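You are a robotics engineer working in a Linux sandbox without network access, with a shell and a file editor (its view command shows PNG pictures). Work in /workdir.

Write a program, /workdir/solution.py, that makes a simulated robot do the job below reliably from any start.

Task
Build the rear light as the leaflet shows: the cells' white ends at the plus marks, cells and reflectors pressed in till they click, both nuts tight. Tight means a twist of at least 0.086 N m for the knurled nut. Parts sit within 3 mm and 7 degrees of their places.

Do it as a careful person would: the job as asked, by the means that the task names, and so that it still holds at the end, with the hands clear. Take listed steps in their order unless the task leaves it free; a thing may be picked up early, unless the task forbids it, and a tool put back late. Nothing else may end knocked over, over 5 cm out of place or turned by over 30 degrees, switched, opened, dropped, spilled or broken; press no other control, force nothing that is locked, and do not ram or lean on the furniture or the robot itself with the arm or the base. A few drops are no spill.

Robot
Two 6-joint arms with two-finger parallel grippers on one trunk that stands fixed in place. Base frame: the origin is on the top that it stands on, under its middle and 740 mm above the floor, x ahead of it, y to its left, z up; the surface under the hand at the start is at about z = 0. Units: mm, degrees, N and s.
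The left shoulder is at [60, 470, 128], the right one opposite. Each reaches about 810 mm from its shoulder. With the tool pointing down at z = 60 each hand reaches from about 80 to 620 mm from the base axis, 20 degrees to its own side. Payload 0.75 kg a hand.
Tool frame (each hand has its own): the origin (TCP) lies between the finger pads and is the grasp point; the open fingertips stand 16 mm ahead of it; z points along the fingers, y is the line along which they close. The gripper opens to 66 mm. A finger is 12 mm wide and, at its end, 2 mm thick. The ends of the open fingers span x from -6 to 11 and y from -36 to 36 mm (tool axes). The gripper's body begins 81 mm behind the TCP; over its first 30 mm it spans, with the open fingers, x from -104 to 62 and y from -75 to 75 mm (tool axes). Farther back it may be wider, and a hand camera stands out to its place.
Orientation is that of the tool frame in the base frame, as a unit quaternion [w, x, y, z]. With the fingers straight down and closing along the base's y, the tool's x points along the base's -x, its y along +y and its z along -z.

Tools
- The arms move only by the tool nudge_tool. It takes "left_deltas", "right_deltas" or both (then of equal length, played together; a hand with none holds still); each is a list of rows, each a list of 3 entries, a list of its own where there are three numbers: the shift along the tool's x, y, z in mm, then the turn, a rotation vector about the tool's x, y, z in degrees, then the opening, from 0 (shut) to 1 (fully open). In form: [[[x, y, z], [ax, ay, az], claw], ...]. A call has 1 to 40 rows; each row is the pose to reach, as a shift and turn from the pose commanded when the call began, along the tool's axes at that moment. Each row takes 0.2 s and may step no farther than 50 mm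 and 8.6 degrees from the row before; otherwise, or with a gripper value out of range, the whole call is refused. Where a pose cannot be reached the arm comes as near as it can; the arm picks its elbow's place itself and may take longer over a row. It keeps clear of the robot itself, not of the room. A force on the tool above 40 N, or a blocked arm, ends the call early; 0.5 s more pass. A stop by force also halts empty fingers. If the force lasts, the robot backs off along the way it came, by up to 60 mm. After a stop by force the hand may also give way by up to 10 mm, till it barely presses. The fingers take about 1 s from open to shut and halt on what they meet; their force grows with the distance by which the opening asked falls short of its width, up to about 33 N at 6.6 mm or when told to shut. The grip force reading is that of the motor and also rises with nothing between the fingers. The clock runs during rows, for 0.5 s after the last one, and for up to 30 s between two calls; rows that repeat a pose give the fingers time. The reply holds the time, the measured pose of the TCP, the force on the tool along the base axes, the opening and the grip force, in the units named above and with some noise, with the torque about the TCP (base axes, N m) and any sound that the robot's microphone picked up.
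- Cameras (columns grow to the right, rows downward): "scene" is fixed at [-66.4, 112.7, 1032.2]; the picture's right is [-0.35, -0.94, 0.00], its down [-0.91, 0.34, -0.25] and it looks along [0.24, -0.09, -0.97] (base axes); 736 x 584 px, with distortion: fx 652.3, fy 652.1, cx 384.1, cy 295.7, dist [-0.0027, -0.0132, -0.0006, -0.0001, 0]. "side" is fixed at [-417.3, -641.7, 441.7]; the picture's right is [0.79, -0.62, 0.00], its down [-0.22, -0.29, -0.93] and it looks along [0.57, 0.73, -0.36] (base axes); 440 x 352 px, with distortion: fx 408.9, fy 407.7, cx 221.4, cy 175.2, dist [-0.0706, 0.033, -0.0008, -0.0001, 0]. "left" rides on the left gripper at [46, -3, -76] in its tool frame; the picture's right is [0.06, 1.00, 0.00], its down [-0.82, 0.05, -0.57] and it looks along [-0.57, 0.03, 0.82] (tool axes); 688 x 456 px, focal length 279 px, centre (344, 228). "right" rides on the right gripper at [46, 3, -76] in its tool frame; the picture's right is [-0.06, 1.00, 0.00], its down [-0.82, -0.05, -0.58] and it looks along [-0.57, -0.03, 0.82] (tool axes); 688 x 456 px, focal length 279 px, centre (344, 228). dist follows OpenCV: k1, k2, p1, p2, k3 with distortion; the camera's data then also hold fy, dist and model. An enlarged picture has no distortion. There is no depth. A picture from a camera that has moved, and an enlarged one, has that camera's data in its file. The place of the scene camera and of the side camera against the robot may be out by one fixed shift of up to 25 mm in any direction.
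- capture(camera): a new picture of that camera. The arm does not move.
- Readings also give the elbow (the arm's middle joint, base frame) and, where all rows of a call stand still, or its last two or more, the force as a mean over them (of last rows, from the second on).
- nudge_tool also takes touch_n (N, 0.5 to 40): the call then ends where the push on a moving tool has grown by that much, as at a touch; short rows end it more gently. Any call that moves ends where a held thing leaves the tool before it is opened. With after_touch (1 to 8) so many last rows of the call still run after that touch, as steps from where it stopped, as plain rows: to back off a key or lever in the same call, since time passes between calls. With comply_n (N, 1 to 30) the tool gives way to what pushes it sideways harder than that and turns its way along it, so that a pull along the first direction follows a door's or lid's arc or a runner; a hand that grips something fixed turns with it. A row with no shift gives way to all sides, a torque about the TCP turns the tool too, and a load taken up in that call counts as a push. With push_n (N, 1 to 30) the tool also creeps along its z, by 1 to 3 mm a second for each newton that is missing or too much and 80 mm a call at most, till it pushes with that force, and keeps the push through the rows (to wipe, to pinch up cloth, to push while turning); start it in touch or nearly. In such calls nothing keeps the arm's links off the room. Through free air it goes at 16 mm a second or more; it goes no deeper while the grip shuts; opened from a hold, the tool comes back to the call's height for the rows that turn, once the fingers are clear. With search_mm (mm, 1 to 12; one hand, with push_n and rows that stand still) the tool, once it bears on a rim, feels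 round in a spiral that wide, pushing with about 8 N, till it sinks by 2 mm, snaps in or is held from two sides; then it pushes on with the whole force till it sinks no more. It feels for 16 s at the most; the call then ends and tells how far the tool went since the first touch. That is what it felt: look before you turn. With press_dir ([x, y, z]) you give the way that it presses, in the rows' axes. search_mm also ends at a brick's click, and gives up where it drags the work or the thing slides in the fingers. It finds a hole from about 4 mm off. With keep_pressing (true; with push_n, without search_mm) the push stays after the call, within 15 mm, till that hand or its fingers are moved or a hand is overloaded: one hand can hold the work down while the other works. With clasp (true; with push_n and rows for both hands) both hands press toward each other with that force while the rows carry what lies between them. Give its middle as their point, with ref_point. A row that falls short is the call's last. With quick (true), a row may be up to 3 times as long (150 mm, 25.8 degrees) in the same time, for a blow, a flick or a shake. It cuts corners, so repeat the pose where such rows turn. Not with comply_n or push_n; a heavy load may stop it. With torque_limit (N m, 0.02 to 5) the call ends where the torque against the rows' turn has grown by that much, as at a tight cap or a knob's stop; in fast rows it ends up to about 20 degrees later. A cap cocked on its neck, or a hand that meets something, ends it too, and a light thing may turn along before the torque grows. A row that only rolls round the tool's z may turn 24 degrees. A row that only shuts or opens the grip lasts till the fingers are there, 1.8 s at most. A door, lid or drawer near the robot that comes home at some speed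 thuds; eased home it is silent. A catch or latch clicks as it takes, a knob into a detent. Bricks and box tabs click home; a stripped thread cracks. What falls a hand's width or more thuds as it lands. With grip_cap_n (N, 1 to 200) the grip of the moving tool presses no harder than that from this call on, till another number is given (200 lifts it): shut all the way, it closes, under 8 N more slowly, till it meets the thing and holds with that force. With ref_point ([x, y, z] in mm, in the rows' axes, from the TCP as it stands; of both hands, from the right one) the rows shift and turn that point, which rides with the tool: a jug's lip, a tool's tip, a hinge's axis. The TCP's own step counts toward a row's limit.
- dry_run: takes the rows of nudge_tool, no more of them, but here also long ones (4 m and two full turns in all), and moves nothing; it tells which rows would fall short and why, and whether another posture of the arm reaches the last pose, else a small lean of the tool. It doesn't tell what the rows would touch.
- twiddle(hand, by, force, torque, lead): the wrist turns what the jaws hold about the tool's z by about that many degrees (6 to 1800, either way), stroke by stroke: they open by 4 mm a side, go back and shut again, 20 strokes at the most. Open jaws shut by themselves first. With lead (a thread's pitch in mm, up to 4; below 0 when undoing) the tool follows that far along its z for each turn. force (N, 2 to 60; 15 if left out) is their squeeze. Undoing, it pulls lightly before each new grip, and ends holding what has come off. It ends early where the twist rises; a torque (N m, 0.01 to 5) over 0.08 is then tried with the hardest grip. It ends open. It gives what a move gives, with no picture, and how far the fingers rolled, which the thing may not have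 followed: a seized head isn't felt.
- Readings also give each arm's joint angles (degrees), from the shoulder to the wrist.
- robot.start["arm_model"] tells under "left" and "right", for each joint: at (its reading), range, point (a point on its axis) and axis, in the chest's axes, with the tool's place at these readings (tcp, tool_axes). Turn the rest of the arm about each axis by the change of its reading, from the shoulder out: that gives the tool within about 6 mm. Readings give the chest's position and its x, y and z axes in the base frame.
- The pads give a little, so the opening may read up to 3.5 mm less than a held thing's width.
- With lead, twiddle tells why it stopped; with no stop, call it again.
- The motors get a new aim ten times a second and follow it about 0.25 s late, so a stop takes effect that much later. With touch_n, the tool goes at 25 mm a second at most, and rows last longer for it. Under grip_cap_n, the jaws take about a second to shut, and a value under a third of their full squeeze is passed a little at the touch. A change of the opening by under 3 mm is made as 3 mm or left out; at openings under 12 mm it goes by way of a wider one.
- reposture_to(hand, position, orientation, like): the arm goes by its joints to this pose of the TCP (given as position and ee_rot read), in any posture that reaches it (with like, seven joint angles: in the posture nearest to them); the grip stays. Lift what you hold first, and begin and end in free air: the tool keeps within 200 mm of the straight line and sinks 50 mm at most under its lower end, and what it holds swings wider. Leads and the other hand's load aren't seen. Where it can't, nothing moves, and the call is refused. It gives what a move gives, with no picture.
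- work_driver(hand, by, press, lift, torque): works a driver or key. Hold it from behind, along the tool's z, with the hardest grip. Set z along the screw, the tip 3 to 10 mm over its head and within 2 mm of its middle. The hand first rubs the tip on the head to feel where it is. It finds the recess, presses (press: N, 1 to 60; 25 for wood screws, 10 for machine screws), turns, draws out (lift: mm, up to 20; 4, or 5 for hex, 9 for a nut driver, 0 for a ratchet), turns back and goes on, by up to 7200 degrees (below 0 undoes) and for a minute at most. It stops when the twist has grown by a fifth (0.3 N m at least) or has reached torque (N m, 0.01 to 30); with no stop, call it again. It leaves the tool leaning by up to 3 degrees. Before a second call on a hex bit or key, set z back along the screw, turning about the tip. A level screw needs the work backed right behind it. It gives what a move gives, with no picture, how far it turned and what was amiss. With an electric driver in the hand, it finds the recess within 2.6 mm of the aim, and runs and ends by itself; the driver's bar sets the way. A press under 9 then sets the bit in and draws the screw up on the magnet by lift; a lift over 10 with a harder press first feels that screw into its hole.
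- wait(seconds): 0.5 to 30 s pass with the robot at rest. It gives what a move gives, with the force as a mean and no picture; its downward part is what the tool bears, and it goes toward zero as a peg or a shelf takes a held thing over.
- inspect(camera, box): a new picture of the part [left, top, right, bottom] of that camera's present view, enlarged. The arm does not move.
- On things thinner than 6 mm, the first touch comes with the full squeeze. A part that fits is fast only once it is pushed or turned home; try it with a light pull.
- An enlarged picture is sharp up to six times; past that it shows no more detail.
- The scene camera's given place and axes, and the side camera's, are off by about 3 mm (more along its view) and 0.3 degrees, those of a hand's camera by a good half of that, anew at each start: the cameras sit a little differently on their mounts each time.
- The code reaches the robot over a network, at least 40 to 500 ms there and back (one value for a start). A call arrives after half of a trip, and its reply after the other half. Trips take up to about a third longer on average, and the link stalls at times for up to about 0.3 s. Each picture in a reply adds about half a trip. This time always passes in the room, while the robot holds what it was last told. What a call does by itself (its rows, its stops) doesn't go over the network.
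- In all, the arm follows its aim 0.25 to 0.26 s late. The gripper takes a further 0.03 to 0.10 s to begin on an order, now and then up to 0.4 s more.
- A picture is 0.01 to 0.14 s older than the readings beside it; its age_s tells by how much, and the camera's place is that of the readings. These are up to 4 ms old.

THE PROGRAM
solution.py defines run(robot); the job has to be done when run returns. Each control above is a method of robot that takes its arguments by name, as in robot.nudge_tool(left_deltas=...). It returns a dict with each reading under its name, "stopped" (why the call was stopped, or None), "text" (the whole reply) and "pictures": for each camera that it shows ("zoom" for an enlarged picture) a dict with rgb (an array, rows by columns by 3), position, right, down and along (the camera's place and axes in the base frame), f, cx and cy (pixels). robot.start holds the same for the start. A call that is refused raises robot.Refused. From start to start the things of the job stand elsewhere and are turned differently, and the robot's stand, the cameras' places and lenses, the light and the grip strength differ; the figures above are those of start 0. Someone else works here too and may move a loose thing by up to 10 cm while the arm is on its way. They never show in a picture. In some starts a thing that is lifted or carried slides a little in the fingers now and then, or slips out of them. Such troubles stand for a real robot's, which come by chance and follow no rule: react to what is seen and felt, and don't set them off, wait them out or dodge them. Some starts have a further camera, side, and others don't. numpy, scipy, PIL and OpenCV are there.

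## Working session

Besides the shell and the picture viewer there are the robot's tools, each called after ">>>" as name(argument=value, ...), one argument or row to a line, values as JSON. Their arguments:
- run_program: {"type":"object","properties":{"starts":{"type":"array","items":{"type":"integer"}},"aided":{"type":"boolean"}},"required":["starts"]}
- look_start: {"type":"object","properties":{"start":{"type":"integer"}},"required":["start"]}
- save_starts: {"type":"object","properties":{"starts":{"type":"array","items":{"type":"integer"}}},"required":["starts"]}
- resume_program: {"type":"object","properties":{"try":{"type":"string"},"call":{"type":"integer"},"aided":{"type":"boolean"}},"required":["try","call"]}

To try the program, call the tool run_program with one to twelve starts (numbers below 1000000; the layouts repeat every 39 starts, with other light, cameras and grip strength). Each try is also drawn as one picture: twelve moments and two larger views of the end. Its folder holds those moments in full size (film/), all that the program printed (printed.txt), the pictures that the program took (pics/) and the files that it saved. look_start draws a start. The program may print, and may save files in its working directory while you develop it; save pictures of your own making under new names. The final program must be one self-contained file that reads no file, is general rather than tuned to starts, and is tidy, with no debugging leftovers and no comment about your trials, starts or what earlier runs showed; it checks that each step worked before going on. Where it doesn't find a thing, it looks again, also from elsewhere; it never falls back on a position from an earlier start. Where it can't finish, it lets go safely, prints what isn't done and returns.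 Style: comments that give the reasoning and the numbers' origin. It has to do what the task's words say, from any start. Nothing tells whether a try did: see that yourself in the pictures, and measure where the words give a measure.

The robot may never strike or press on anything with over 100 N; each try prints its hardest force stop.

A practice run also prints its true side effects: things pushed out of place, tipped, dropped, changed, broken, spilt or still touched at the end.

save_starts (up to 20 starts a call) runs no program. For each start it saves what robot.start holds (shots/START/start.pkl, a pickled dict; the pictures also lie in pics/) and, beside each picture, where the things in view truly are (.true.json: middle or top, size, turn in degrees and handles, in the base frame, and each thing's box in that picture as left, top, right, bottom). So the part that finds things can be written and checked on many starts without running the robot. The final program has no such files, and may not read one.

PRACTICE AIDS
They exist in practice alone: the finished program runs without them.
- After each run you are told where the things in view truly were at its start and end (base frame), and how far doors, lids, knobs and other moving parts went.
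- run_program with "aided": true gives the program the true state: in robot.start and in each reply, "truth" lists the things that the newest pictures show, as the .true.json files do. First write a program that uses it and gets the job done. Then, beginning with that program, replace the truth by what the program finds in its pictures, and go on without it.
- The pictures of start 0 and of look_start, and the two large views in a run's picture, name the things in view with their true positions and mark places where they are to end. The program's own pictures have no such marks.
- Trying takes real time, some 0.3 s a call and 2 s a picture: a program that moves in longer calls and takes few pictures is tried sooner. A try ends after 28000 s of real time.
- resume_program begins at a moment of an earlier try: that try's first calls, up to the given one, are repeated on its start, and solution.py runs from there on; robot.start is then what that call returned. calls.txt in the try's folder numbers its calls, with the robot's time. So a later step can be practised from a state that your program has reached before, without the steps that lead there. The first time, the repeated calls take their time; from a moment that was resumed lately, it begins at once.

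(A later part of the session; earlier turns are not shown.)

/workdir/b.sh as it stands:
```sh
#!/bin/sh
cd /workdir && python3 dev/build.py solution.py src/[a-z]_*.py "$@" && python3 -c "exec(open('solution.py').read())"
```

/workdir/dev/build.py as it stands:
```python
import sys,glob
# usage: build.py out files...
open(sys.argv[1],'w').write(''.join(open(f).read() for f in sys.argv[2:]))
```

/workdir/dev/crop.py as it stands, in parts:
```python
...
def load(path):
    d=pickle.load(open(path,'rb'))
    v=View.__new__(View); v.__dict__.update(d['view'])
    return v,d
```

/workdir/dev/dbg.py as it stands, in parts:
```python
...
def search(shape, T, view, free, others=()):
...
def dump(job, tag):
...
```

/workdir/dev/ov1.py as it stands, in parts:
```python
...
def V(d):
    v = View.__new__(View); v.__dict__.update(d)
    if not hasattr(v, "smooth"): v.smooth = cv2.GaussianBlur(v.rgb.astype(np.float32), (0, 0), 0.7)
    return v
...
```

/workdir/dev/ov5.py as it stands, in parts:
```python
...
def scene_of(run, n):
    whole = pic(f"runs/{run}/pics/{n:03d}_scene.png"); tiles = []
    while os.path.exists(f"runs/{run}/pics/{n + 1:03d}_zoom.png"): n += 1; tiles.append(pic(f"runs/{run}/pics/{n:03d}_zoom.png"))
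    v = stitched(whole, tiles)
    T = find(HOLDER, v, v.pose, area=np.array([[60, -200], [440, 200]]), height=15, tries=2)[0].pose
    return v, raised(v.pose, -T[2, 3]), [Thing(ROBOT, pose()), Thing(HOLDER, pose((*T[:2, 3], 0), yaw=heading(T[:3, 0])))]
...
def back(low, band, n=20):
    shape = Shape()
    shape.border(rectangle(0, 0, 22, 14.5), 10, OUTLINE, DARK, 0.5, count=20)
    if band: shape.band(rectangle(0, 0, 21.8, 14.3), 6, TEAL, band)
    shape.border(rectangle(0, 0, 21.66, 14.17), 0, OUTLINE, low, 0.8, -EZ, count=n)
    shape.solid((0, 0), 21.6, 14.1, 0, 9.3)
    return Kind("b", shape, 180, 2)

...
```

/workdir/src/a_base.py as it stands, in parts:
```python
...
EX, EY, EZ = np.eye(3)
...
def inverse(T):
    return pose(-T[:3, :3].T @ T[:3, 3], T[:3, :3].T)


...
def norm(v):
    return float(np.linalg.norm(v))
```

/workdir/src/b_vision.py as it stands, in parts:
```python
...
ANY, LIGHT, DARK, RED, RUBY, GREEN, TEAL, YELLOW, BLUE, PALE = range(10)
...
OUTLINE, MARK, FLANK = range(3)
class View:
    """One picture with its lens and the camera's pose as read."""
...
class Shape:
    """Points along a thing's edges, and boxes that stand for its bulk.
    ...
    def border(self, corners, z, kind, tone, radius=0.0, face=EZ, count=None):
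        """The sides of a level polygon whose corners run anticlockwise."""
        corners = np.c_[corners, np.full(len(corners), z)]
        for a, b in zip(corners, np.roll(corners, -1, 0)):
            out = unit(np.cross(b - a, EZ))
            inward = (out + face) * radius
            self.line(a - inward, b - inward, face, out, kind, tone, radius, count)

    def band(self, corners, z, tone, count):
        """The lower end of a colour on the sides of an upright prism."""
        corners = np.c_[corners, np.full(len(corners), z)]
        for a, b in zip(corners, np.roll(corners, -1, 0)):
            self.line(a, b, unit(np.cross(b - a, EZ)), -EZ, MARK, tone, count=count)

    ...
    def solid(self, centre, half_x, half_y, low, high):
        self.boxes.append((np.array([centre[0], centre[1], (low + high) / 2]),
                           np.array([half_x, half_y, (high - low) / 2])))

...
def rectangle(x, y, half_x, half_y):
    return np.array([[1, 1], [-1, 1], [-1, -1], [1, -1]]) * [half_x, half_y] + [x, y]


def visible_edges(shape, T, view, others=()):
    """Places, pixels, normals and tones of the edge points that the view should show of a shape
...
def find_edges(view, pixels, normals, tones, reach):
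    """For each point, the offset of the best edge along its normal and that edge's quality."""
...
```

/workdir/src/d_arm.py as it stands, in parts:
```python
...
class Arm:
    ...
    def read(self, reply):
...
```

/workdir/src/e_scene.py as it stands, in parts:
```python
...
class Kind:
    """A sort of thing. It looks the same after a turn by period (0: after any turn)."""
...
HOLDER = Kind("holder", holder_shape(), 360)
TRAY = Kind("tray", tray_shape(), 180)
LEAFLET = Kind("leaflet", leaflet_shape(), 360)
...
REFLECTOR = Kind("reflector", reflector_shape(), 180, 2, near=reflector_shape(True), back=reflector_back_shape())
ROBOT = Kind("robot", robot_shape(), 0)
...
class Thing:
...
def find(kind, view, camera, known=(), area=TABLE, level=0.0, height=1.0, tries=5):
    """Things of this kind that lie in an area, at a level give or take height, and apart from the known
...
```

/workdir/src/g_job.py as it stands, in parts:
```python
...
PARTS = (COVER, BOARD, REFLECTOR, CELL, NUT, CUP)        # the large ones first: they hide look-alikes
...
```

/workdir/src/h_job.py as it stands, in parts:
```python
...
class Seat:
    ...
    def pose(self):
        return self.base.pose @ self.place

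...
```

>>> run_program(
  starts=[104,106,107,108],
)

```text
start 104: the program ran to its end; ended at 2149 s after 1217 calls; force stops 0; side effects: none; picture: runs/056_start104/film.png
truly, at the start (base frame, mm): diode board middle [198.0, 196.0, 7.0], turned -90.0 degrees; mirror cup middle [382.0, 297.0, 5.0], turned -21.0 degrees; light cover middle [377.0, -330.0, 11.0], turned 67.0 degrees; battery cell middle [262.0, 231.0, 7.0], turned -166.0 degrees; prism reflector middle [37.0, -194.0, 5.0], turned -62.0 degrees; knurled nut middle [294.0, -132.0, 6.0], turned -44.0 degrees; battery cell middle [231.0, 123.0, 7.0], turned 89.0 degrees; prism reflector middle [212.0, -353.0, 5.0], turned -24.0 degrees; knurled nut middle [190.0, -156.0, 6.0], turned 8.0 degrees; rear light leaflet middle [558.0, 83.0, 133.0], turned -82.0 degrees
truly, at the end (base frame, mm): diode board middle [309.0, 10.0, 37.0], turned -90.0 degrees; mirror cup middle [310.0, 10.0, 44.0], turned -98.0 degrees; light cover middle [310.0, 10.0, 49.0], turned 90.0 degrees; battery cell middle [310.0, 48.0, 39.0], turned -90.0 degrees; prism reflector middle [310.0, -23.0, 62.0], turned -90.0 degrees; knurled nut middle [310.0, -51.0, 63.0], turned -73.0 degrees; battery cell middle [309.0, -28.0, 39.0], turned -90.0 degrees; prism reflector middle [310.0, 42.0, 62.0], turned 90.0 degrees; knurled nut middle [310.0, 71.0, 63.0], turned 32.0 degrees
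68  0.42]
      lower d 6.0 push 0: tips [ -24.92 -319.69    8.7 ] tilt [-0.03  7.68] yaw -88.8 F [1.3 1.4 3.8] open 53.9
      lower d 3.3 push 0: tips [ -25.05 -320.5     5.9 ] tilt [-0.26  7.7 ] yaw -88.8 F [1.7 0.4 3.8] open 53.9
   swing -8 open 42.1
   [120] check_hand reflector share 1.00 n 58 strain 0.3 moved [ 0.01 -0.1  -0.23  0.7   0.11 -0.08]
   held right [ 4.    0.02 20.8 ] lean 8 open 42.1
== put_in right reflector[315.  49.] | call 1167 t 2061.1 real 1797
   [121] check_hand reflector share 0.96 n 55 strain 0.2 moved [ 0.    0.01 -0.03 -0.54  0.05  0.05]
   [122] sight_holder holder share 1.00 n 25 strain 0.2 moved [-0.07  0.    0.01 -0.   -0.01 -0.  ]
   come_down True calls 18 miss [0.52 0.28 0.25]
   [123] check_hand reflector share 0.93 n 53 strain 0.2 moved [-0.01  0.   -0.1   0.08 -0.22 -0.07]
   [124] check_cover cover share 0.88 n 72 strain 0.6 moved [ 0.05 -0.27 -0.3  -0.02 -0.01  0.01]
      lower d 4.8 push 0: part [ 0.45 33.03 57.89] tilt [-0.01  0.14] yaw -179.9 F [1.4 2.9 8.3] open 41.9
      lower d 0.0 push 3: part [ 0.4  33.07 57.77] tilt [-0.37  0.05] yaw -179.9 F [ 2.6  5.9 10.1] open 41.9
      lower d 0.0 push 6: part [-0.33 32.52 57.77] tilt [-0.27  0.23] yaw -179.8 F [-3.4 -5.6  8.7] open 41.9
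== make_fast reflector[315.  49.] | call 1198 t 2105.9 real 1852
== inspect_seat reflector[315.  49.] | call 1198 t 2105.9 real 1852
   [125] sight_holder holder share 0.90 n 46 strain 0.2 moved [-0.05  0.04 -0.04 -0.   -0.01  0.01]
   [126] check_place reflector share 0.95 n 84 strain 0.7 moved [ 0.05  0.37  0.58 -0.14 -0.08 -0.08]
   seat [  -0.4    33.35   57.48    0.2    -0.21 -179.96] offset [0.64 0.53 0.17]
== press_home reflector[315.  49.] | call 1202 t 2108.3 real 1856
   come_down True calls 2 miss [ 0.8  -0.09  0.21]
      lower d 6.0 push 0: tips [ 2.43 30.2  67.49] tilt [-0.12 -0.02] yaw -58.9 F [ 4.5 -6.7 11.2] open 0.0
      lower d 6.0 push 0: tips [ 2.63 30.28 67.29] tilt [-0.19  0.08] yaw -58.9 F [ 3.6 -4.6 15.7] open 0.0
      lower d 0.0 push 3: tips [ 2.11 30.85 67.5 ] tilt [-0.02 -0.19] yaw -58.9 F [-4.2  5.7  6.5] open 0.0
      lower d 0.0 push 6: tips [ 2.02 30.94 67.28] tilt [-0.03 -0.17] yaw -58.9 F [-0.1 -0.1 12.1] open 0.0
      lower d 0.0 push 9: tips [ 2.11 30.94 67.19] tilt [-0.03 -0.17] yaw -58.9 F [ 2.8 -5.1 16.2] open 0.0
   t 2136.2 call 1213 REPLY heard: snap
      lower d 0.0 push 12: tips [ 2.18 30.7  66.36] tilt [ 0.01 -0.08] yaw -58.9 F [-2.4  1.3 15.9] open 0.0
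END calls 1217 real 1886

start 106: the program ran to its end; ended at 2008 s after 1280 calls; force stops 0; side effects: none; picture: runs/056_start106/film.png
truly, at the start (base frame, mm): diode board middle [146.0, 294.0, 7.0], turned 66.0 degrees; mirror cup middle [114.0, 154.0, 5.0], turned -79.0 degrees; light cover middle [206.0, -254.0, 11.0], turned 103.0 degrees; battery cell middle [407.0, 275.0, 7.0], turned 37.0 degrees; prism reflector middle [145.0, -65.0, 5.0], turned 81.0 degrees; knurled nut middle [86.0, 40.0, 6.0], turned -117.0 degrees; battery cell middle [291.0, 190.0, 7.0], turned 0.0 degrees; prism reflector middle [113.0, -216.0, 5.0], turned 22.0 degrees; knurled nut middle [62.0, -124.0, 6.0], turned -66.0 degrees; rear light leaflet middle [482.0, -45.0, 133.0], turned -102.0 degrees; lens wipe box middle [610.0, 425.0, 38.0], turned -94.0 degrees
truly, at the end (base frame, mm): diode board middle [210.0, 60.0, 37.0], turned -90.0 degrees; mirror cup middle [210.0, 60.0, 44.0], turned -86.0 degrees; light cover middle [210.0, 60.0, 49.0], turned -90.0 degrees; battery cell middle [209.0, 98.0, 39.0], turned -90.0 degrees; prism reflector middle [210.0, 92.0, 62.0], turned 90.0 degrees; knurled nut middle [210.0, 121.0, 63.0], turned 123.0 degrees; battery cell middle [210.0, 22.0, 39.0], turned -90.0 degrees; prism reflector middle [210.0, 27.0, 62.0], turned 91.0 degrees; knurled nut middle [210.0, -1.0, 63.0], turned -63.0 degrees; carrier clip box middle [610.0, 550.0, 55.0], turned -88.0 degrees; scrap tray middle [165.0, 950.0, 15.0], turned -90.0 degrees; lens wipe box middle [610.0, 425.0, 38.0], turned -94.0 degrees
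91.1 F [1.  0.5 5.6] open 54.0
      lower d 4.7 push 0: tips [  80.   -292.9     5.28] tilt [-0.14 -8.03] yaw 91.1 F [0.8 0.7 4.4] open 54.0
   swing -8 open 42.7
   [118] check_hand reflector share 1.00 n 61 strain 0.3 moved [-0.05 -0.38 -0.15  0.65  0.02 -0.07]
   held right [ 4.29 -0.03 20.78] lean 8 open 42.7
== put_in right reflector[208.  88.] | call 1231 t 1931.5 real 1733
   [119] check_hand reflector share 0.93 n 57 strain 0.3 moved [ 0.07 -0.01  0.14 -0.51  0.28  0.09]
   [120] sight_holder holder share 1.00 n 22 strain 0.2 moved [ 0.06  0.03 -0.03 -0.    0.    0.01]
   come_down True calls 13 miss [ 0.54 -0.9   0.47]
   [121] check_hand reflector share 0.93 n 56 strain 0.3 moved [ 0.1   0.   -0.14  0.19 -0.09  0.08]
   [122] check_cover cover share 0.91 n 67 strain 0.3 moved [-0.14 -0.05 -0.04  0.01  0.03 -0.05]
      lower d 4.4 push 0: part [-0.59 32.83 57.89] tilt [ 0.48 -0.05] yaw -0.1 F [1.9 4.7 7.8] open 42.4
      lower d 0.0 push 3: part [-0.48 32.83 57.79] tilt [ 0.47 -0.05] yaw -0.0 F [ 2.4  5.1 10.4] open 42.4
      lower d 0.0 push 6: part [-0.73 32.26 57.7 ] tilt [0.32 0.13] yaw -0.0 F [ -3.2 -11.3   7. ] open 42.4
== make_fast reflector[208.  88.] | call 1257 t 1963.6 real 1776
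== inspect_seat reflector[208.  88.] | call 1257 t 1963.6 real 1776
   [123] sight_holder holder share 0.91 n 49 strain 0.6 moved [-0.2  -0.11 -0.    0.01 -0.02  0.  ]
   [124] check_place reflector share 0.97 n 85 strain 0.8 moved [-0.24  0.02  0.72 -0.59 -0.28  0.2 ]
   seat [-0.04 33.16 57.07  0.29 -0.52  0.02] offset [0.53 0.59 0.68]
== press_home reflector[208.  88.] | call 1262 t 1966.5 real 1780
   come_down True calls 2 miss [ 0.85 -0.46  0.23]
      lower d 6.0 push 0: tips [ 1.19 29.73 67.63] tilt [-0.2  0. ] yaw -68.8 F [ 0.9 -0.2 12.3] open 0.0
      lower d 0.0 push 3: tips [ 1.19 29.82 67.72] tilt [-0.2 -0. ] yaw -68.8 F [-1.3  3.4  7.9] open 0.0
      lower d 0.0 push 6: tips [ 1.09 29.82 67.72] tilt [-0.19 -0.01] yaw -68.9 F [ 0.   2.8 11.1] open 0.0
      lower d 0.0 push 9: tips [ 1.09 29.83 67.62] tilt [-0.19 -0.02] yaw -68.9 F [-0.4  0.9 15.9] open 0.0
      lower d 0.0 push 12: tips [ 0.96 29.9  67.53] tilt [-0.1  -0.01] yaw -68.9 F [ 2.8 -4.1 20.3] open 0.0
      lower d 0.0 push 15: tips [ 0.86 29.9  67.53] tilt [-0.1  -0.01] yaw -68.9 F [-1.3  2.3 20.9] open 0.0
   t 1995.0 call 1275 REPLY heard: snap
      lower d 0.0 push 18: tips [ 1.07 30.23 66.89] tilt [-0.14 -0.15] yaw -68.9 F [ 0.4 -3.4 25.4] open 0.0
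END calls 1280 real 1815

start 107: the program ran to its end; ended at 2113 s after 1609 calls; force stops 0; side effects: none; picture: runs/056_start107/film.png
truly, at the start (base frame, mm): diode board middle [122.0, 79.0, 7.0], turned 151.0 degrees; mirror cup middle [337.0, 59.0, 5.0], turned 173.0 degrees; light cover middle [363.0, -202.0, 11.0], turned -93.0 degrees; battery cell middle [246.0, 292.0, 7.0], turned 83.0 degrees; prism reflector middle [294.0, -357.0, 5.0], turned 29.0 degrees; knurled nut middle [143.0, -61.0, 6.0], turned -79.0 degrees; battery cell middle [392.0, 97.0, 7.0], turned -96.0 degrees; prism reflector middle [223.0, -461.0, 5.0], turned 92.0 degrees; knurled nut middle [266.0, -272.0, 6.0], turned 37.0 degrees; rear light leaflet middle [546.0, 41.0, 133.0], turned -85.0 degrees
truly, at the end (base frame, mm): diode board middle [260.0, -40.0, 37.0], turned -90.0 degrees; mirror cup middle [260.0, -41.0, 44.0], turned -169.0 degrees; light cover middle [260.0, -39.0, 49.0], turned -90.0 degrees; battery cell middle [261.0, -78.0, 39.0], turned -90.0 degrees; prism reflector middle [260.0, -7.0, 62.0], turned 90.0 degrees; knurled nut middle [260.0, -101.0, 63.0], turned -76.0 degrees; battery cell middle [260.0, -2.0, 40.0], turned -90.0 degrees; prism reflector middle [261.0, -72.0, 62.0], turned -90.0 degrees; knurled nut middle [260.0, 21.0, 63.0], turned 21.0 degrees; carrier clip box middle [660.0, 450.0, 55.0], turned -88.0 degrees
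 -0.02  0.03]
   held right [ 0.56  0.04 22.56] lean 0 open 26.9
== put_in right reflector[263. -72.] | call 1554 t 2038.5 real 1835
   [120] check_hand reflector share 0.99 n 68 strain 0.2 moved [-0.05  0.05 -0.11  0.03 -0.12 -0.07]
   [121] sight_holder holder share 1.00 n 80 strain 0.3 moved [ 0.04 -0.08  0.07 -0.01 -0.01  0.02]
   come_down True calls 19 miss [0.48 0.03 0.63]
   [122] check_hand reflector share 0.99 n 68 strain 0.1 moved [-0.01  0.    0.02 -0.06  0.05 -0.01]
   [123] check_cover cover share 0.92 n 100 strain 1.1 moved [-0.16  0.18 -0.24  0.14 -0.04 -0.05]
      lower d 5.2 push 0: part [  0.92 -31.49  57.31] tilt [ 0.77 -0.34] yaw -0.2 F [0.1 0.9 8.9] open 26.9
      lower d 2.0 push 0: part [  0.91 -31.39  57.31] tilt [ 0.77 -0.35] yaw -0.2 F [-0.29  1.23  9.53] open 26.9
      lower d 0.0 push 3: part [  0.91 -31.3   57.22] tilt [ 0.77 -0.36] yaw -0.1 F [ 3.3  6.3 11.7] open 26.9
      lower d 0.0 push 6: part [  0.93 -31.35  57.2 ] tilt [ 0.75 -0.39] yaw -0.1 F [ 0.1  1.6 12.3] open 26.9
== make_fast reflector[263. -72.] | call 1587 t 2077.7 real 1882
== inspect_seat reflector[263. -72.] | call 1587 t 2077.7 real 1882
   [124] sight_holder holder share 1.00 n 75 strain 1.3 moved [-0.17 -0.15  0.5  -0.05  0.    0.02]
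   [125] check_place reflector share 0.97 n 85 strain 1.6 moved [-0.56  0.95 -0.59 -1.76 -0.41  0.21]
   seat [  0.47 -31.53  58.05   2.14  -0.33  -0.04] offset [0.7  1.25 1.83]
== press_home reflector[263. -72.] | call 1591 t 2080.3 real 1885
   come_down True calls 2 miss [0.89 0.31 0.31]
      lower d 6.0 push 0: tips [  1.71 -28.01  67.77] tilt [-0.22 -0.14] yaw 63.5 F [ 4.   4.9 10.3] open 0.0
      lower d 6.0 push 0: tips [  1.83 -27.89  67.64] tilt [-0.34 -0.36] yaw 63.8 F [ 2.   1.4 17. ] open 0.0
      lower d 0.0 push 3: tips [  1.52 -28.29  67.68] tilt [-0.23 -0.16] yaw 63.8 F [-4.9 -7.5  7. ] open 0.0
      lower d 0.0 push 6: tips [  1.53 -28.28  67.64] tilt [-0.22 -0.15] yaw 63.8 F [ 0.7  0.5 13. ] open 0.0
      lower d 0.0 push 9: tips [  1.43 -28.38  67.54] tilt [-0.21 -0.12] yaw 63.7 F [-2.3 -3.8 15. ] open 0.0
      lower d 0.0 push 12: tips [  1.43 -28.39  67.45] tilt [-0.2  -0.11] yaw 63.8 F [-1.3 -1.4 17.9] open 0.0
      lower d 0.0 push 15: tips [  1.38 -28.4   67.28] tilt [-0.26 -0.06] yaw 63.7 F [ 1.7  2.7 22.6] open 0.0
   t 2099.7 call 1604 REPLY heard: snap
      lower d 0.0 push 18: tips [  1.51 -28.21  66.37] tilt [-0.19 -0.08] yaw 63.8 F [ 2.4  5.1 27. ] open 0.0
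END calls 1609 real 1916

start 108: the program ran to its end; ended at 1839 s after 1390 calls; force stops 0; side effects: none; picture: runs/056_start108/film.png
truly, at the start (base frame, mm): diode board middle [302.0, 326.0, 7.0], turned 123.0 degrees; mirror cup middle [129.0, 175.0, 5.0], turned -3.0 degrees; light cover middle [267.0, -221.0, 11.0], turned 69.0 degrees; battery cell middle [184.0, 165.0, 7.0], turned 144.0 degrees; prism reflector middle [106.0, -235.0, 5.0], turned -64.0 degrees; knurled nut middle [79.0, -175.0, 6.0], turned -25.0 degrees; battery cell middle [301.0, 172.0, 12.0], turned 160.0 degrees; prism reflector middle [23.0, -321.0, 5.0], turned -26.0 degrees; knurled nut middle [122.0, -122.0, 6.0], turned -129.0 degrees; rear light leaflet middle [504.0, 88.0, 133.0], turned -79.0 degrees
truly, at the end (base frame, mm): diode board middle [210.0, 10.0, 37.0], turned -90.0 degrees; mirror cup middle [210.0, 10.0, 44.0], turned -2.0 degrees; light cover middle [210.0, 9.0, 49.0], turned 90.0 degrees; battery cell middle [209.0, -28.0, 39.0], turned -90.0 degrees; prism reflector middle [210.0, -23.0, 62.0], turned -90.0 degrees; knurled nut middle [210.0, -51.0, 63.0], turned -50.0 degrees; battery cell middle [211.0, 48.0, 40.0], turned -91.0 degrees; prism reflector middle [210.0, 42.0, 62.0], turned -90.0 degrees; knurled nut middle [210.0, 71.0, 63.0], turned 163.0 degrees; rusty sprocket middle [300.0, 920.0, 6.0], turned -80.0 degrees; scrap tray middle [165.0, 900.0, 15.0], turned -90.0 degrees; carrier clip box middle [610.0, 500.0, 55.0], turned -88.0 degrees
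 moved [ 1.15  0.3   0.42 -0.01  0.01 -0.07]
   [115] measure reflector share 0.97 n 78 strain 0.2 moved [-0.08  0.14  0.27  0.   -0.   -0.03]
== pick_up reflector[  18. -323.] | call 1331 t 1750.8 real 1560
   come_down True calls 5 miss [0.88 0.67 0.42]
      lower d 6.0 push 0: tips [-185.97 -326.11    8.33] tilt [3.69 7.05] yaw 64.8 F [-0.6  0.8  5.6] open 34.1
      lower d 4.0 push 0: tips [-186.21 -325.88    3.62] tilt [3.75 7.13] yaw 64.7 F [0.  0.7 5.9] open 34.1
   swing 8 open 27.9
   [116] check_hand reflector share 0.94 n 48 strain 1.0 moved [-0.17  0.4   0.73 -3.01  0.23 -0.21]
   held right [ 3.06 -0.21 20.68] lean 8 open 27.9
== put_in right reflector[206.  40.] | call 1343 t 1764.8 real 1572
   [117] check_hand reflector share 0.94 n 46 strain 1.6 moved [ 0.25  0.15 -1.01  4.98 -0.12 -0.48]
   [118] sight_holder holder share 0.78 n 83 strain 0.7 moved [-0.13  0.16 -0.15  0.01  0.02 -0.04]
   come_down True calls 17 miss [ 0.57 -1.49  0.24]
   [119] check_hand reflector share 0.84 n 58 strain 0.7 moved [0.1  0.06 0.65 1.53 0.13 0.09]
   [120] check_cover cover share 0.79 n 86 strain 1.1 moved [-0.21  0.56  0.21 -0.08 -0.06  0.03]
      lower d 3.5 push 0: part [ 1.09 32.3  56.22] tilt [ 1.77 -0.64] yaw -0.1 F [1.9 5.4 8.4] open 27.9
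== make_fast reflector[206.  40.] | call 1371 t 1807.9 real 1627
== inspect_seat reflector[206.  40.] | call 1371 t 1807.9 real 1627
   [121] sight_holder holder share 1.00 n 101 strain 1.2 moved [-0.32 -0.01  0.42 -0.04 -0.02 -0.02]
   [122] check_place reflector share 0.97 n 66 strain 1.0 moved [-0.14  0.65 -0.31 -1.07  0.1  -0.25]
   seat [ 0.87 32.05 57.48 -1.04  0.07 -0.08] offset [0.45 0.38 1.09]
== press_home reflector[206.  40.] | call 1375 t 1810.3 real 1632
   come_down True calls 2 miss [0.63 0.82 0.29]
      lower d 6.0 push 0: tips [ 2.4  35.06 67.4 ] tilt [-0.19 -0.23] yaw 74.2 F [1.6 6.1 9.4] open 0.0
      lower d 6.0 push 0: tips [ 2.4  35.1  67.34] tilt [-0.24 -0.4 ] yaw 74.2 F [ 1.7  6.5 15.3] open 0.0
      lower d 0.0 push 3: tips [ 2.34 35.12 67.37] tilt [ 0.04 -0.19] yaw 74.2 F [ -4.2 -14.9   5.9] open 0.0
      lower d 0.0 push 6: tips [ 2.44 35.1  67.25] tilt [ 0.06 -0.13] yaw 74.2 F [ -4.  -12.3   9.2] open 0.0
      lower d 0.0 push 9: tips [ 2.41 35.11 67.24] tilt [ 0.14 -0.15] yaw 74.2 F [-3.1 -8.1 12.5] open 0.0
   t 1826.0 call 1386 REPLY heard: snap
      lower d 0.0 push 12: tips [ 2.23 34.78 66.44] tilt [ 0.08 -0.07] yaw 74.3 F [ 1.6  6.6 20.6] open 0.0
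END calls 1390 real 1658
```

```bash
cd /workdir && for s in 104 106 107 108; do echo "== $s"; grep -n "UPSET\|^trouble\|== turn_over\|not done\|== take over\|== sweep" runs/056_start$s/printed.txt | cut -c1-260; done
```

```text
== 104
21:== turn_over left | call 42 t 86.9 real 80
60:UPSET diode board True
80:== turn_over right | call 143 t 271.6 real 231
109:trouble: the fingers did not shut on the reflector
113:UPSET reflector True
127:== turn_over left | call 214 t 397.6 real 340
163:UPSET mirror cup True
166:UPSETS DONE [('cover', 0.79), ('reflector', 0.73), ('cell', 0.84), ('cell', 0.8), ('knurled nut', 0.87), ('knurled nut', 0.87), ('mirror cup', 0.81), ('overturned diode board', 0.86), ('overturned reflector', 0.63)]
168:== take overturned diode board[201. 212.] | call 280 t 509.9 real 436
178:== turn_over left | call 292 t 545.0 real 458
255:== turn_over left | call 417 t 746.7 real 636
402:trouble: stopped in row 5 (right hand): the held thing left the tool; the commanded pose is now the measured one
590:== take overturned reflector[ 260. -317.] | call 1067 t 1892.5 real 1641
600:== turn_over right | call 1080 t 1914.3 real 1658
== 106
21:== turn_over left | call 45 t 83.7 real 83
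59:UPSET diode board True
79:== turn_over right | call 147 t 253.8 real 230
107:trouble: the fingers did not shut on the reflector
111:UPSET reflector True
125:== turn_over left | call 228 t 385.5 real 342
163:UPSET mirror cup True
166:UPSETS DONE [('cover', 0.77), ('reflector', 0.82), ('cell', 0.82), ('cell', 0.75), ('knurled nut', 0.81), ('knurled nut', 0.8), ('mirror cup', 0.81), ('overturned diode board', 0.91), ('overturned reflector', 0.67)]
168:== take overturned diode board[348. 361.] | call 299 t 497.5 real 435
176:trouble: the fingers did not shut on the overturned diode board
181:== take overturned diode board[395. 438.] | call 322 t 540.5 real 477
191:== turn_over left | call 336 t 573.4 real 499
271:== turn_over left | call 478 t 776.6 real 687
575:== take overturned reflector[ 299. -257.] | call 1129 t 1769.3 real 1572
585:== turn_over right | call 1148 t 1793.6 real 1596
== 107
21:== turn_over left | call 46 t 83.9 real 80
61:UPSET diode board True
81:== turn_over right | call 145 t 257.9 real 232
113:trouble: the fingers did not shut on the reflector
117:UPSET reflector True
132:== turn_over left | call 229 t 387.0 real 341
165:UPSET mirror cup True
168:UPSETS DONE [('cover', 0.82), ('cell', 0.9), ('cell', 0.84), ('knurled nut', 0.88), ('knurled nut', 0.88), ('mirror cup', 0.78), ('overturned diode board', 0.9), ('overturned reflector', 0.8)]
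170:== take overturned diode board[193. 142.] | call 299 t 493.7 real 427
180:== turn_over left | call 314 t 528.4 real 449
260:== turn_over left | call 444 t 717.9 real 624
429:trouble: stopped in row 1 (right hand): the held thing left the tool; the commanded pose is now the measured one
545:== take overturned reflector[ 329. -345.] | call 1036 t 1701.4 real 1475
556:== turn_over right | call 1055 t 1729.7 real 1497
630:== sweep reflector | call 1185 t 1919.4 real 1706
== 108
21:== turn_over left | call 41 t 79.0 real 76
62:UPSET diode board True
82:== turn_over right | call 143 t 243.1 real 218
110:trouble: the fingers did not shut on the reflector
114:UPSET reflector True
127:== turn_over left | call 220 t 360.9 real 323
161:UPSET mirror cup True
164:UPSETS DONE [('cover', 0.83), ('reflector', 0.74), ('cell', 0.79), ('cell', 0.78), ('knurled nut', 0.87), ('knurled nut', 0.84), ('mirror cup', 0.9), ('overturned diode board', 0.91), ('overturned reflector', 0.68)]
166:== take overturned diode board[345. 388.] | call 289 t 462.6 real 402
176:== turn_over left | call 306 t 498.6 real 425
256:== turn_over left | call 423 t 674.9 real 595
516:== take overturned reflector[ 350. -257.] | call 1008 t 1510.4 real 1313
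526:== turn_over right | call 1024 t 1539.5 real 1333
```

```bash
cd /workdir && cat dev/ov5.py | cut -c1-220 | head -40; sed -n 70,120p dev/dbg.py | cut -c1-260; ls runs/056_start104/pics | head -5; ls runs/056_start104/pics | wc -l; ls runs/056_start104 | grep -v "^fit\|^state"
```

```text
__name__ = "x"
exec(open('dev/ov1.py').read())
import json, os
def pic(path):
    d = json.load(open(path[:-4] + ".json")); d["rgb"] = cv2.imread(path)[:, :, ::-1].copy(); return View(d)
def scene_of(run, n):
    whole = pic(f"runs/{run}/pics/{n:03d}_scene.png"); tiles = []
    while os.path.exists(f"runs/{run}/pics/{n + 1:03d}_zoom.png"): n += 1; tiles.append(pic(f"runs/{run}/pics/{n:03d}_zoom.png"))
    v = stitched(whole, tiles)
    T = find(HOLDER, v, v.pose, area=np.array([[60, -200], [440, 200]]), height=15, tries=2)[0].pose
    return v, raised(v.pose, -T[2, 3]), [Thing(ROBOT, pose()), Thing(HOLDER, pose((*T[:2, 3], 0), yaw=heading(T[:3, 0])))]
KINDS = {k.name: k for k in (HOLDER, TRAY, LEAFLET, ROBOT, *PARTS)}
if not os.path.exists("dev/ovs.pkl"):
    S = [scene_of("049_start109", 1229), scene_of("050_start114", 1223)]
    for s in (102, 103):
        d = pickle.load(open(f"runs/051_start{s}/dropscene.pkl", "rb")); S.append((V(d["view"]), d["camera"], [Thing(KINDS[k], T) for k, T in d["fixed"]]))
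    pickle.dump([(v.__dict__, c, [(t.kind.name, t.pose) for t in k]) for v, c, k in S], open("dev/ovs.pkl", "wb"))
S = [(V(v), c, [Thing(KINDS[n], T) for n, T in k]) for v, c, k in pickle.load(open("dev/ovs.pkl", "rb"))]
def back(low, band, n=20):
    shape = Shape()
    shape.border(rectangle(0, 0, 22, 14.5), 10, OUTLINE, DARK, 0.5, count=20)
    if band: shape.band(rectangle(0, 0, 21.8, 14.3), 6, TEAL, band)
    shape.border(rectangle(0, 0, 21.66, 14.17), 0, OUTLINE, low, 0.8, -EZ, count=n)
    shape.solid((0, 0), 21.6, 14.1, 0, 9.3)
    return Kind("b", shape, 180, 2)

for name, K in dict(dark=back(DARK, 16), any=back(ANY, 16), ruby=back(RUBY, 16), red=back(RED, 16), red10=back(RED, 16, 10)).items():
    print(name)
    for v, c, known in S:
        f = find(K, v, c, known)
        print("    ", [(t.pose[:2, 3].round().tolist(), round(float(t.quality), 2)) for t in f[:4]])
    for n in (23, 24, 25, 29, 30, 31):
        p = pickle.load(open(f"runs/054_start102/fit{n:03d}.pkl", "rb")); im = cv2.imdecode(p["png"], -1)
        v = View(dict(rgb=im[..., :3].copy(), f=p["f"], cx=p["centre"][0], cy=p["centre"][1], position=p["cam"][:3, 3], right=p["cam"][:3, 0], down=p["cam"][:3, 1], along=p["cam"][:3, 2])); v.clear = im[..., 3].copy()
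        f = search(K.shape, p["prior"], v, p["free"]); print("  %.2f/%d" % (f.share, f.count), end="")
    print()
    things = job.things + [a.load for a in job.arms if a.load and a.load not in job.things]
    ix = lambda t: None if t is None else next(i for i, x in enumerate(things) if x is t)
    st = dict(calls=DBG["calls"], n=DBG["n"], things=[(t.kind.name, t.pose, t.quality) for t in things], fixed=list(map(ix, job.fixed)), fitted=list(map(ix, job.fitted)), loose=list(map(ix, job.loose)),
              holder=ix(job.holder), scene_camera=job.scene_camera, busy=job.busy and job.busy.name, surveyed=job.surveyed, missed=job.missed,
              seats={k.name: [(ix(s.base), s.place[:3, 3], ix(s.part), s.clicked, s.done) for s in v] for k, v in job.seats.items()},
              arms=[dict(cal=a.calibration.__dict__, load=ix(a.load), **{k: getattr(a, k) for k in ("mount", "offsets", "held", "command", "in_step", "claw", "learnt_lag", "q", "opening", "force")}) for a in job.arms])
    pickle.dump(st, open(f"state{DBG['calls']:04d}.pkl", "wb"))
    pickle.dump(DBG["log"], open("log.pkl", "wb"))
def restore(job, path):
    st = pickle.load(open(path, "rb")); DBG["calls"] = st["calls"]; DBG["n"] = st["n"]
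    things = [Thing(KINDS[k], T, q) for k, T, q in st["things"]]; get = lambda i: None if i is None else things[i]
    job.fixed, job.fitted, job.loose = ([things[i] for i in st[k]] for k in ("fixed", "fitted", "loose"))
    job.holder, job.scene_camera, job.surveyed, job.missed = get(st["holder"]), st["scene_camera"], st["surveyed"], st["missed"]
    for k, v in st["seats"].items():
        job.seats[KINDS[k]] = []
        for base, place, part, clicked, done in v:
            s = Seat(KINDS[k], things[base], place); s.part, s.clicked, s.done = get(part), clicked, done; job.seats[KINDS[k]].append(s)
    for a, d in zip(job.arms, st["arms"]):
        a.calibration.__dict__.update(d.pop("cal")); a.load = get(d.pop("load")); a.__dict__.update(d)
        a.lens = View(job.robot.capture(camera=a.name)["pictures"][a.name])
        if a.name == st["busy"]: job.busy = a
def traced(cls, name, save=False, after=None):
    f = getattr(cls, name)
    def g(self, *a, **kw):
        what = " ".join(x.kind.name + (str(x.pose[:2, 3].round()) if hasattr(x, "pose") else "") if hasattr(x, "kind") else x.name for x in a if hasattr(x, "kind") or hasattr(x, "name"))
        print(f"== {name} {what} | call {DBG['calls']} t {DBG.get('t')} real {time.time() - DBG['t0']:.0f}")
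        if save and self.holder: dump(self, name)
        r = f(self, *a, **kw)
        if after: after(self, r, *a)
        return r
    setattr(cls, name, g)
traced(Job, "step", True); traced(Job, "put_in", True); traced(Job, "make_fast", True); traced(Job, "set_aside"); traced(Job, "turn_over"); traced(Job, "pick_up", after=lambda job, r, part, plan: print("   swing", round(plan.arm.swing), "open", plan.arm.openin
traced(Job, "take", after=lambda job, arm, *a: print("   held", arm.name, arm.held[:3, 3], "lean", round(angle_between(arm.tool[:3, 2], -EZ)), "open", arm.opening))
traced(Job, "inspect_seat", after=lambda job, r, seat: print("   seat", rel(seat.part.pose), "offset", np.array(seat.offset()), *[(t["centre"], t["yaw"], t["tilt"]) for t in DBG.get("truth", []) if seat.kind.name in t["name"] and norm(np.array(t["centre"][:2])
traced(Workplace, "survey", after=lambda job, r: print("   ", [(t.kind.name[:8], t.pose[:3, 3].round().tolist(), round(float(t.quality), 2)) for t in job.things[1:]]))
def build(self):
    for kind, carrier, places in STEPS:
        base = next(thing for thing in self.things if thing.kind is carrier)
        seats = self.seats.setdefault(kind, [Seat(kind, base, place) for place in places])
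        while not all(seat.done for seat in seats):
            if not self.persist(self.step, seats): return
Job.build = build
_init = Job.__init__
def init(self, robot):
    _init(self, robot); DBG["job"] = self
    if DBG.get("resume"): restore(self, DBG["resume"]); self.get_ready = lambda: None
Job.__init__ = init
_run = run
def run(robot):
    try: _run(Proxy(robot))
    finally:
000_left.json
000_left.png
000_right.json
000_right.png
000_scene.json
360
calls.txt
film
film.png
log.pkl
pics
printed.txt
solution.py
```

```bash
cd /workdir && ./b.sh && for s in 104 106 107 108; do ls runs/056_start$s/pics | grep scene.png | tr '\n' ' '; echo; done; cat > dev/ov8.py <<'E'
__name__ = "x"
exec(open('dev/ov1.py').read())
import json, os
exec("def pic" + open('dev/ov5.py').read().split("def pic")[1].split("KINDS =")[0])
S = pickle.load(open("dev/ovs.pkl", "rb"))
if len(S) < 8:
    for s in (104, 106, 107, 108):
        n = [int(f[:3]) for f in sorted(os.listdir(f"runs/056_start{s}/pics")) if f.endswith("scene.png")][4]
        v, c, k = scene_of(f"056_start{s}", n); S.append((v.__dict__, c, [(t.kind.name, t.pose) for t in k]))
    pickle.dump(S, open("dev/ovs.pkl", "wb"))
KINDS = {k.name: k for k in (HOLDER, TRAY, LEAFLET, ROBOT, *PARTS)}
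S = [(V(v), c, [Thing(KINDS[n], T) for n, T in k]) for v, c, k in S]
ims = []; P = []
for v, c, known in S:
    f = find(REFLECTOR.back, v, c, known); print([(t.pose[:2, 3].round().tolist(), round(float(t.quality), 2)) for t in f[:3]])
    P.append(f[0].pose)
    seen = inverse(c) @ f[0].pose
    _, px, nn, tt = visible_edges(REFLECTOR.back.shape, seen, v); o, q = find_edges(v, px, nn, tt, 2)
    m = px.mean(0).astype(int)
    im = cv2.resize((255 * (v.rgb[m[1]-55:m[1]+55, m[0]-55:m[0]+55] / 255.) ** .6).astype(np.uint8), None, fx=3, fy=3, interpolation=cv2.INTER_CUBIC)
    for p, a, b in zip((px - m + 55.5) * 3, o, q): cv2.circle(im, tuple(int(x) for x in p), 1, (0, 255, 0) if abs(a) < 1.2 and b > .25 else (255, 0, 255), -1)
    ims.append(im)
pickle.dump(P, open("dev/ovp.pkl", "wb"))
cv2.imwrite('dev/a.png', np.vstack([np.hstack(ims[:4]), np.hstack(ims[4:])])[:, :, ::-1])
E
python3 dev/ov8.py
```

```text
000_scene.png 009_scene.png 1211_scene.png 129_scene.png 229_scene.png 314_scene.png 395_scene.png 525_scene.png 710_scene.png 
000_scene.png 009_scene.png 1272_scene.png 131_scene.png 233_scene.png 334_scene.png 358_scene.png 446_scene.png 585_scene.png 
000_scene.png 009_scene.png 1177_scene.png 135_scene.png 237_scene.png 330_scene.png 423_scene.png 553_scene.png 818_scene.png 
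000_scene.png 009_scene.png 1147_scene.png 127_scene.png 227_scene.png 320_scene.png 410_scene.png 525_scene.png 
[([153.0, -116.0], 0.82), ([563.0, -38.0], 0.44), ([490.0, -299.0], 0.4)]
[([292.0, -187.0], 0.71), ([578.0, -213.0], 0.43), ([588.0, -102.0], 0.41)]
[([250.0, -265.0], 0.83), ([259.0, -169.0], 0.74), ([181.0, 141.0], 0.35)]
[([254.0, -304.0], 0.52), ([149.0, -171.0], 0.49), ([150.0, 207.0], 0.45)]
[([260.0, -317.0], 0.64), ([559.0, -62.0], 0.5), ([537.0, 37.0], 0.47)]
[([299.0, -257.0], 0.66), ([562.0, 163.0], 0.41), ([475.0, 116.0], 0.41)]
[([329.0, -345.0], 0.79), ([369.0, -233.0], 0.48), ([372.0, -167.0], 0.47)]
[([350.0, -257.0], 0.69), ([21.0, -326.0], 0.52), ([495.0, -68.0], 0.47)]
```

View /workdir/dev/a.png

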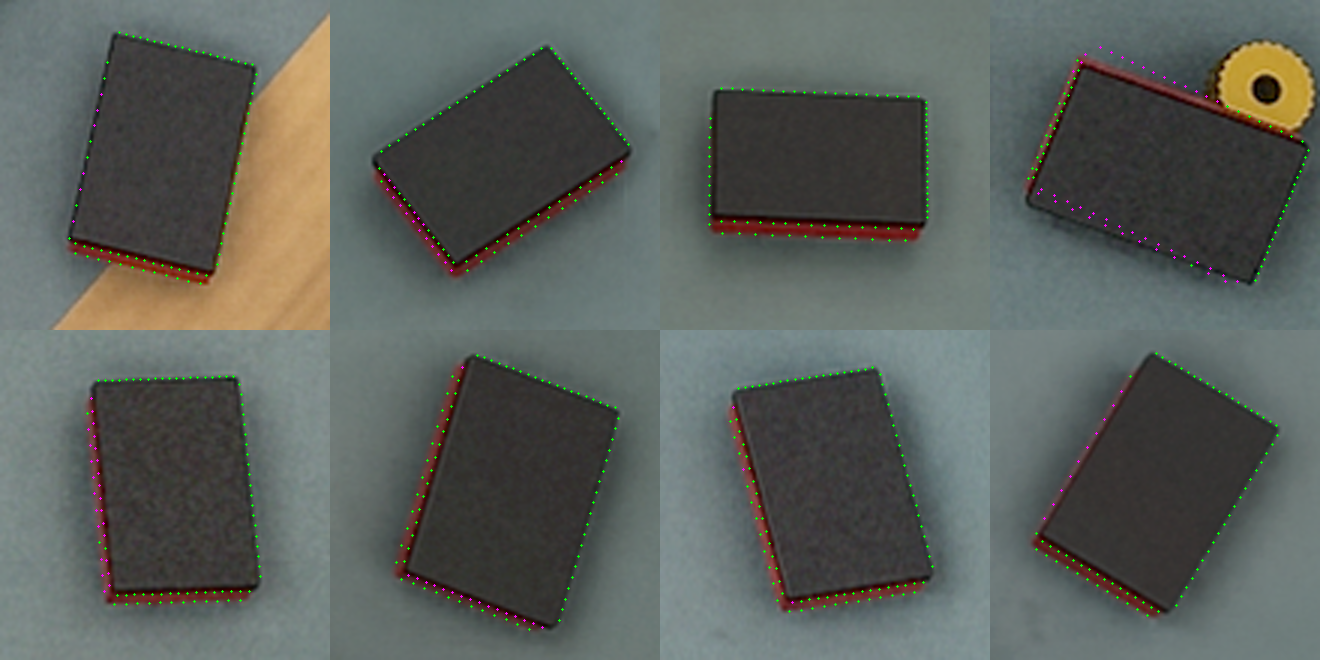

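```bash
cd /workdir && cat > dev/ov9.py <<'E'
__name__ = "x"
exec(open('dev/ov1.py').read())
KINDS = {k.name: k for k in (HOLDER, TRAY, LEAFLET, ROBOT, *PARTS)}
S = [(V(v), c, [Thing(KINDS[n], T) for n, T in k]) for v, c, k in pickle.load(open("dev/ovs.pkl", "rb"))]
P = pickle.load(open("dev/ovp.pkl", "rb"))
def back(z, band, n, low=RED):
    shape = Shape()
    shape.border(rectangle(0, 0, 22, 14.5), 10, OUTLINE, DARK, 0.5, count=20)
    if band: shape.band(rectangle(0, 0, 21.8, 14.3), z, TEAL, band)
    shape.border(rectangle(0, 0, 21.66, 14.17), 0, OUTLINE, low, 0.8, -EZ, count=n)
    shape.solid((0, 0), 21.6, 14.1, 0, 9.4)
    return Kind("b", shape, 180, 2)
close = []
for r, ns in (("054_start102", (23, 24, 25, 29, 30, 31)),):
    for n in ns:
        p = pickle.load(open(f"runs/{r}/fit{n:03d}.pkl", "rb")); im = cv2.imdecode(p["png"], -1)
        v = View(dict(rgb=im[..., :3].copy(), f=p["f"], cx=p["centre"][0], cy=p["centre"][1], position=p["cam"][:3, 3], right=p["cam"][:3, 0], down=p["cam"][:3, 1], along=p["cam"][:3, 2])); v.clear = im[..., 3].copy()
        close.append((v, p))
for args in ((6, 16, 12), (7, 16, 12), (6, 6, 20), (6, 0, 20), (6, 0, 12), (7, 6, 14)):
    K = back(*args); row = []
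    for (v, c, known), T in zip(S, P):
        f = find(K, v, c, known)
        true = [t.quality for t in f if norm(t.pose[:2, 3] - T[:2, 3]) < 6]
        false = [t.quality for t in f if norm(t.pose[:2, 3] - T[:2, 3]) > 6 and t.quality < 0.7]
        row.append("%.2f/%.2f" % (max(true, default=0), max(false, default=0)))
    print(args, *row, "|", *["%.2f" % search(K.shape, p["prior"], v, p["free"]).share for v, p in close], flush=True)
E
time python3 dev/ov9.py
```

```text
(6, 16, 12) 0.82/0.44 0.71/0.43 0.83/0.35 0.52/0.49 0.64/0.50 0.66/0.41 0.79/0.48 0.69/0.52 | 1.00 1.00 1.00 1.00 1.00 0.98
(7, 16, 12) 0.82/0.45 0.72/0.41 0.87/0.35 0.54/0.50 0.68/0.50 0.73/0.42 0.79/0.45 0.71/0.53 | 1.00 0.86 0.87 1.00 0.89 0.86
(6, 6, 20) 0.82/0.59 0.71/0.48 0.85/0.42 0.57/0.51 0.71/0.53 0.77/0.48 0.84/0.48 0.68/0.58 | 1.00 1.00 1.00 1.00 1.00 0.98
(6, 0, 20) 0.82/0.65 0.75/0.53 0.86/0.52 0.60/0.68 0.78/0.66 0.85/0.60 0.86/0.55 0.76/0.60 | 1.00 1.00 1.00 1.00 1.00 0.98
(6, 0, 12) 0.84/0.64 0.77/0.52 0.86/0.47 0.63/0.57 0.81/0.66 0.85/0.54 0.85/0.54 0.79/0.60 | 1.00 1.00 1.00 1.00 1.00 0.98
(7, 6, 14) 0.82/0.57 0.70/0.45 0.85/0.37 0.55/0.51 0.73/0.55 0.78/0.48 0.83/0.52 0.74/0.55 | 1.00 0.93 0.88 1.00 0.93 0.86
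real	0m38.649s
user	0m40.886s
sys	0m0.779s
```

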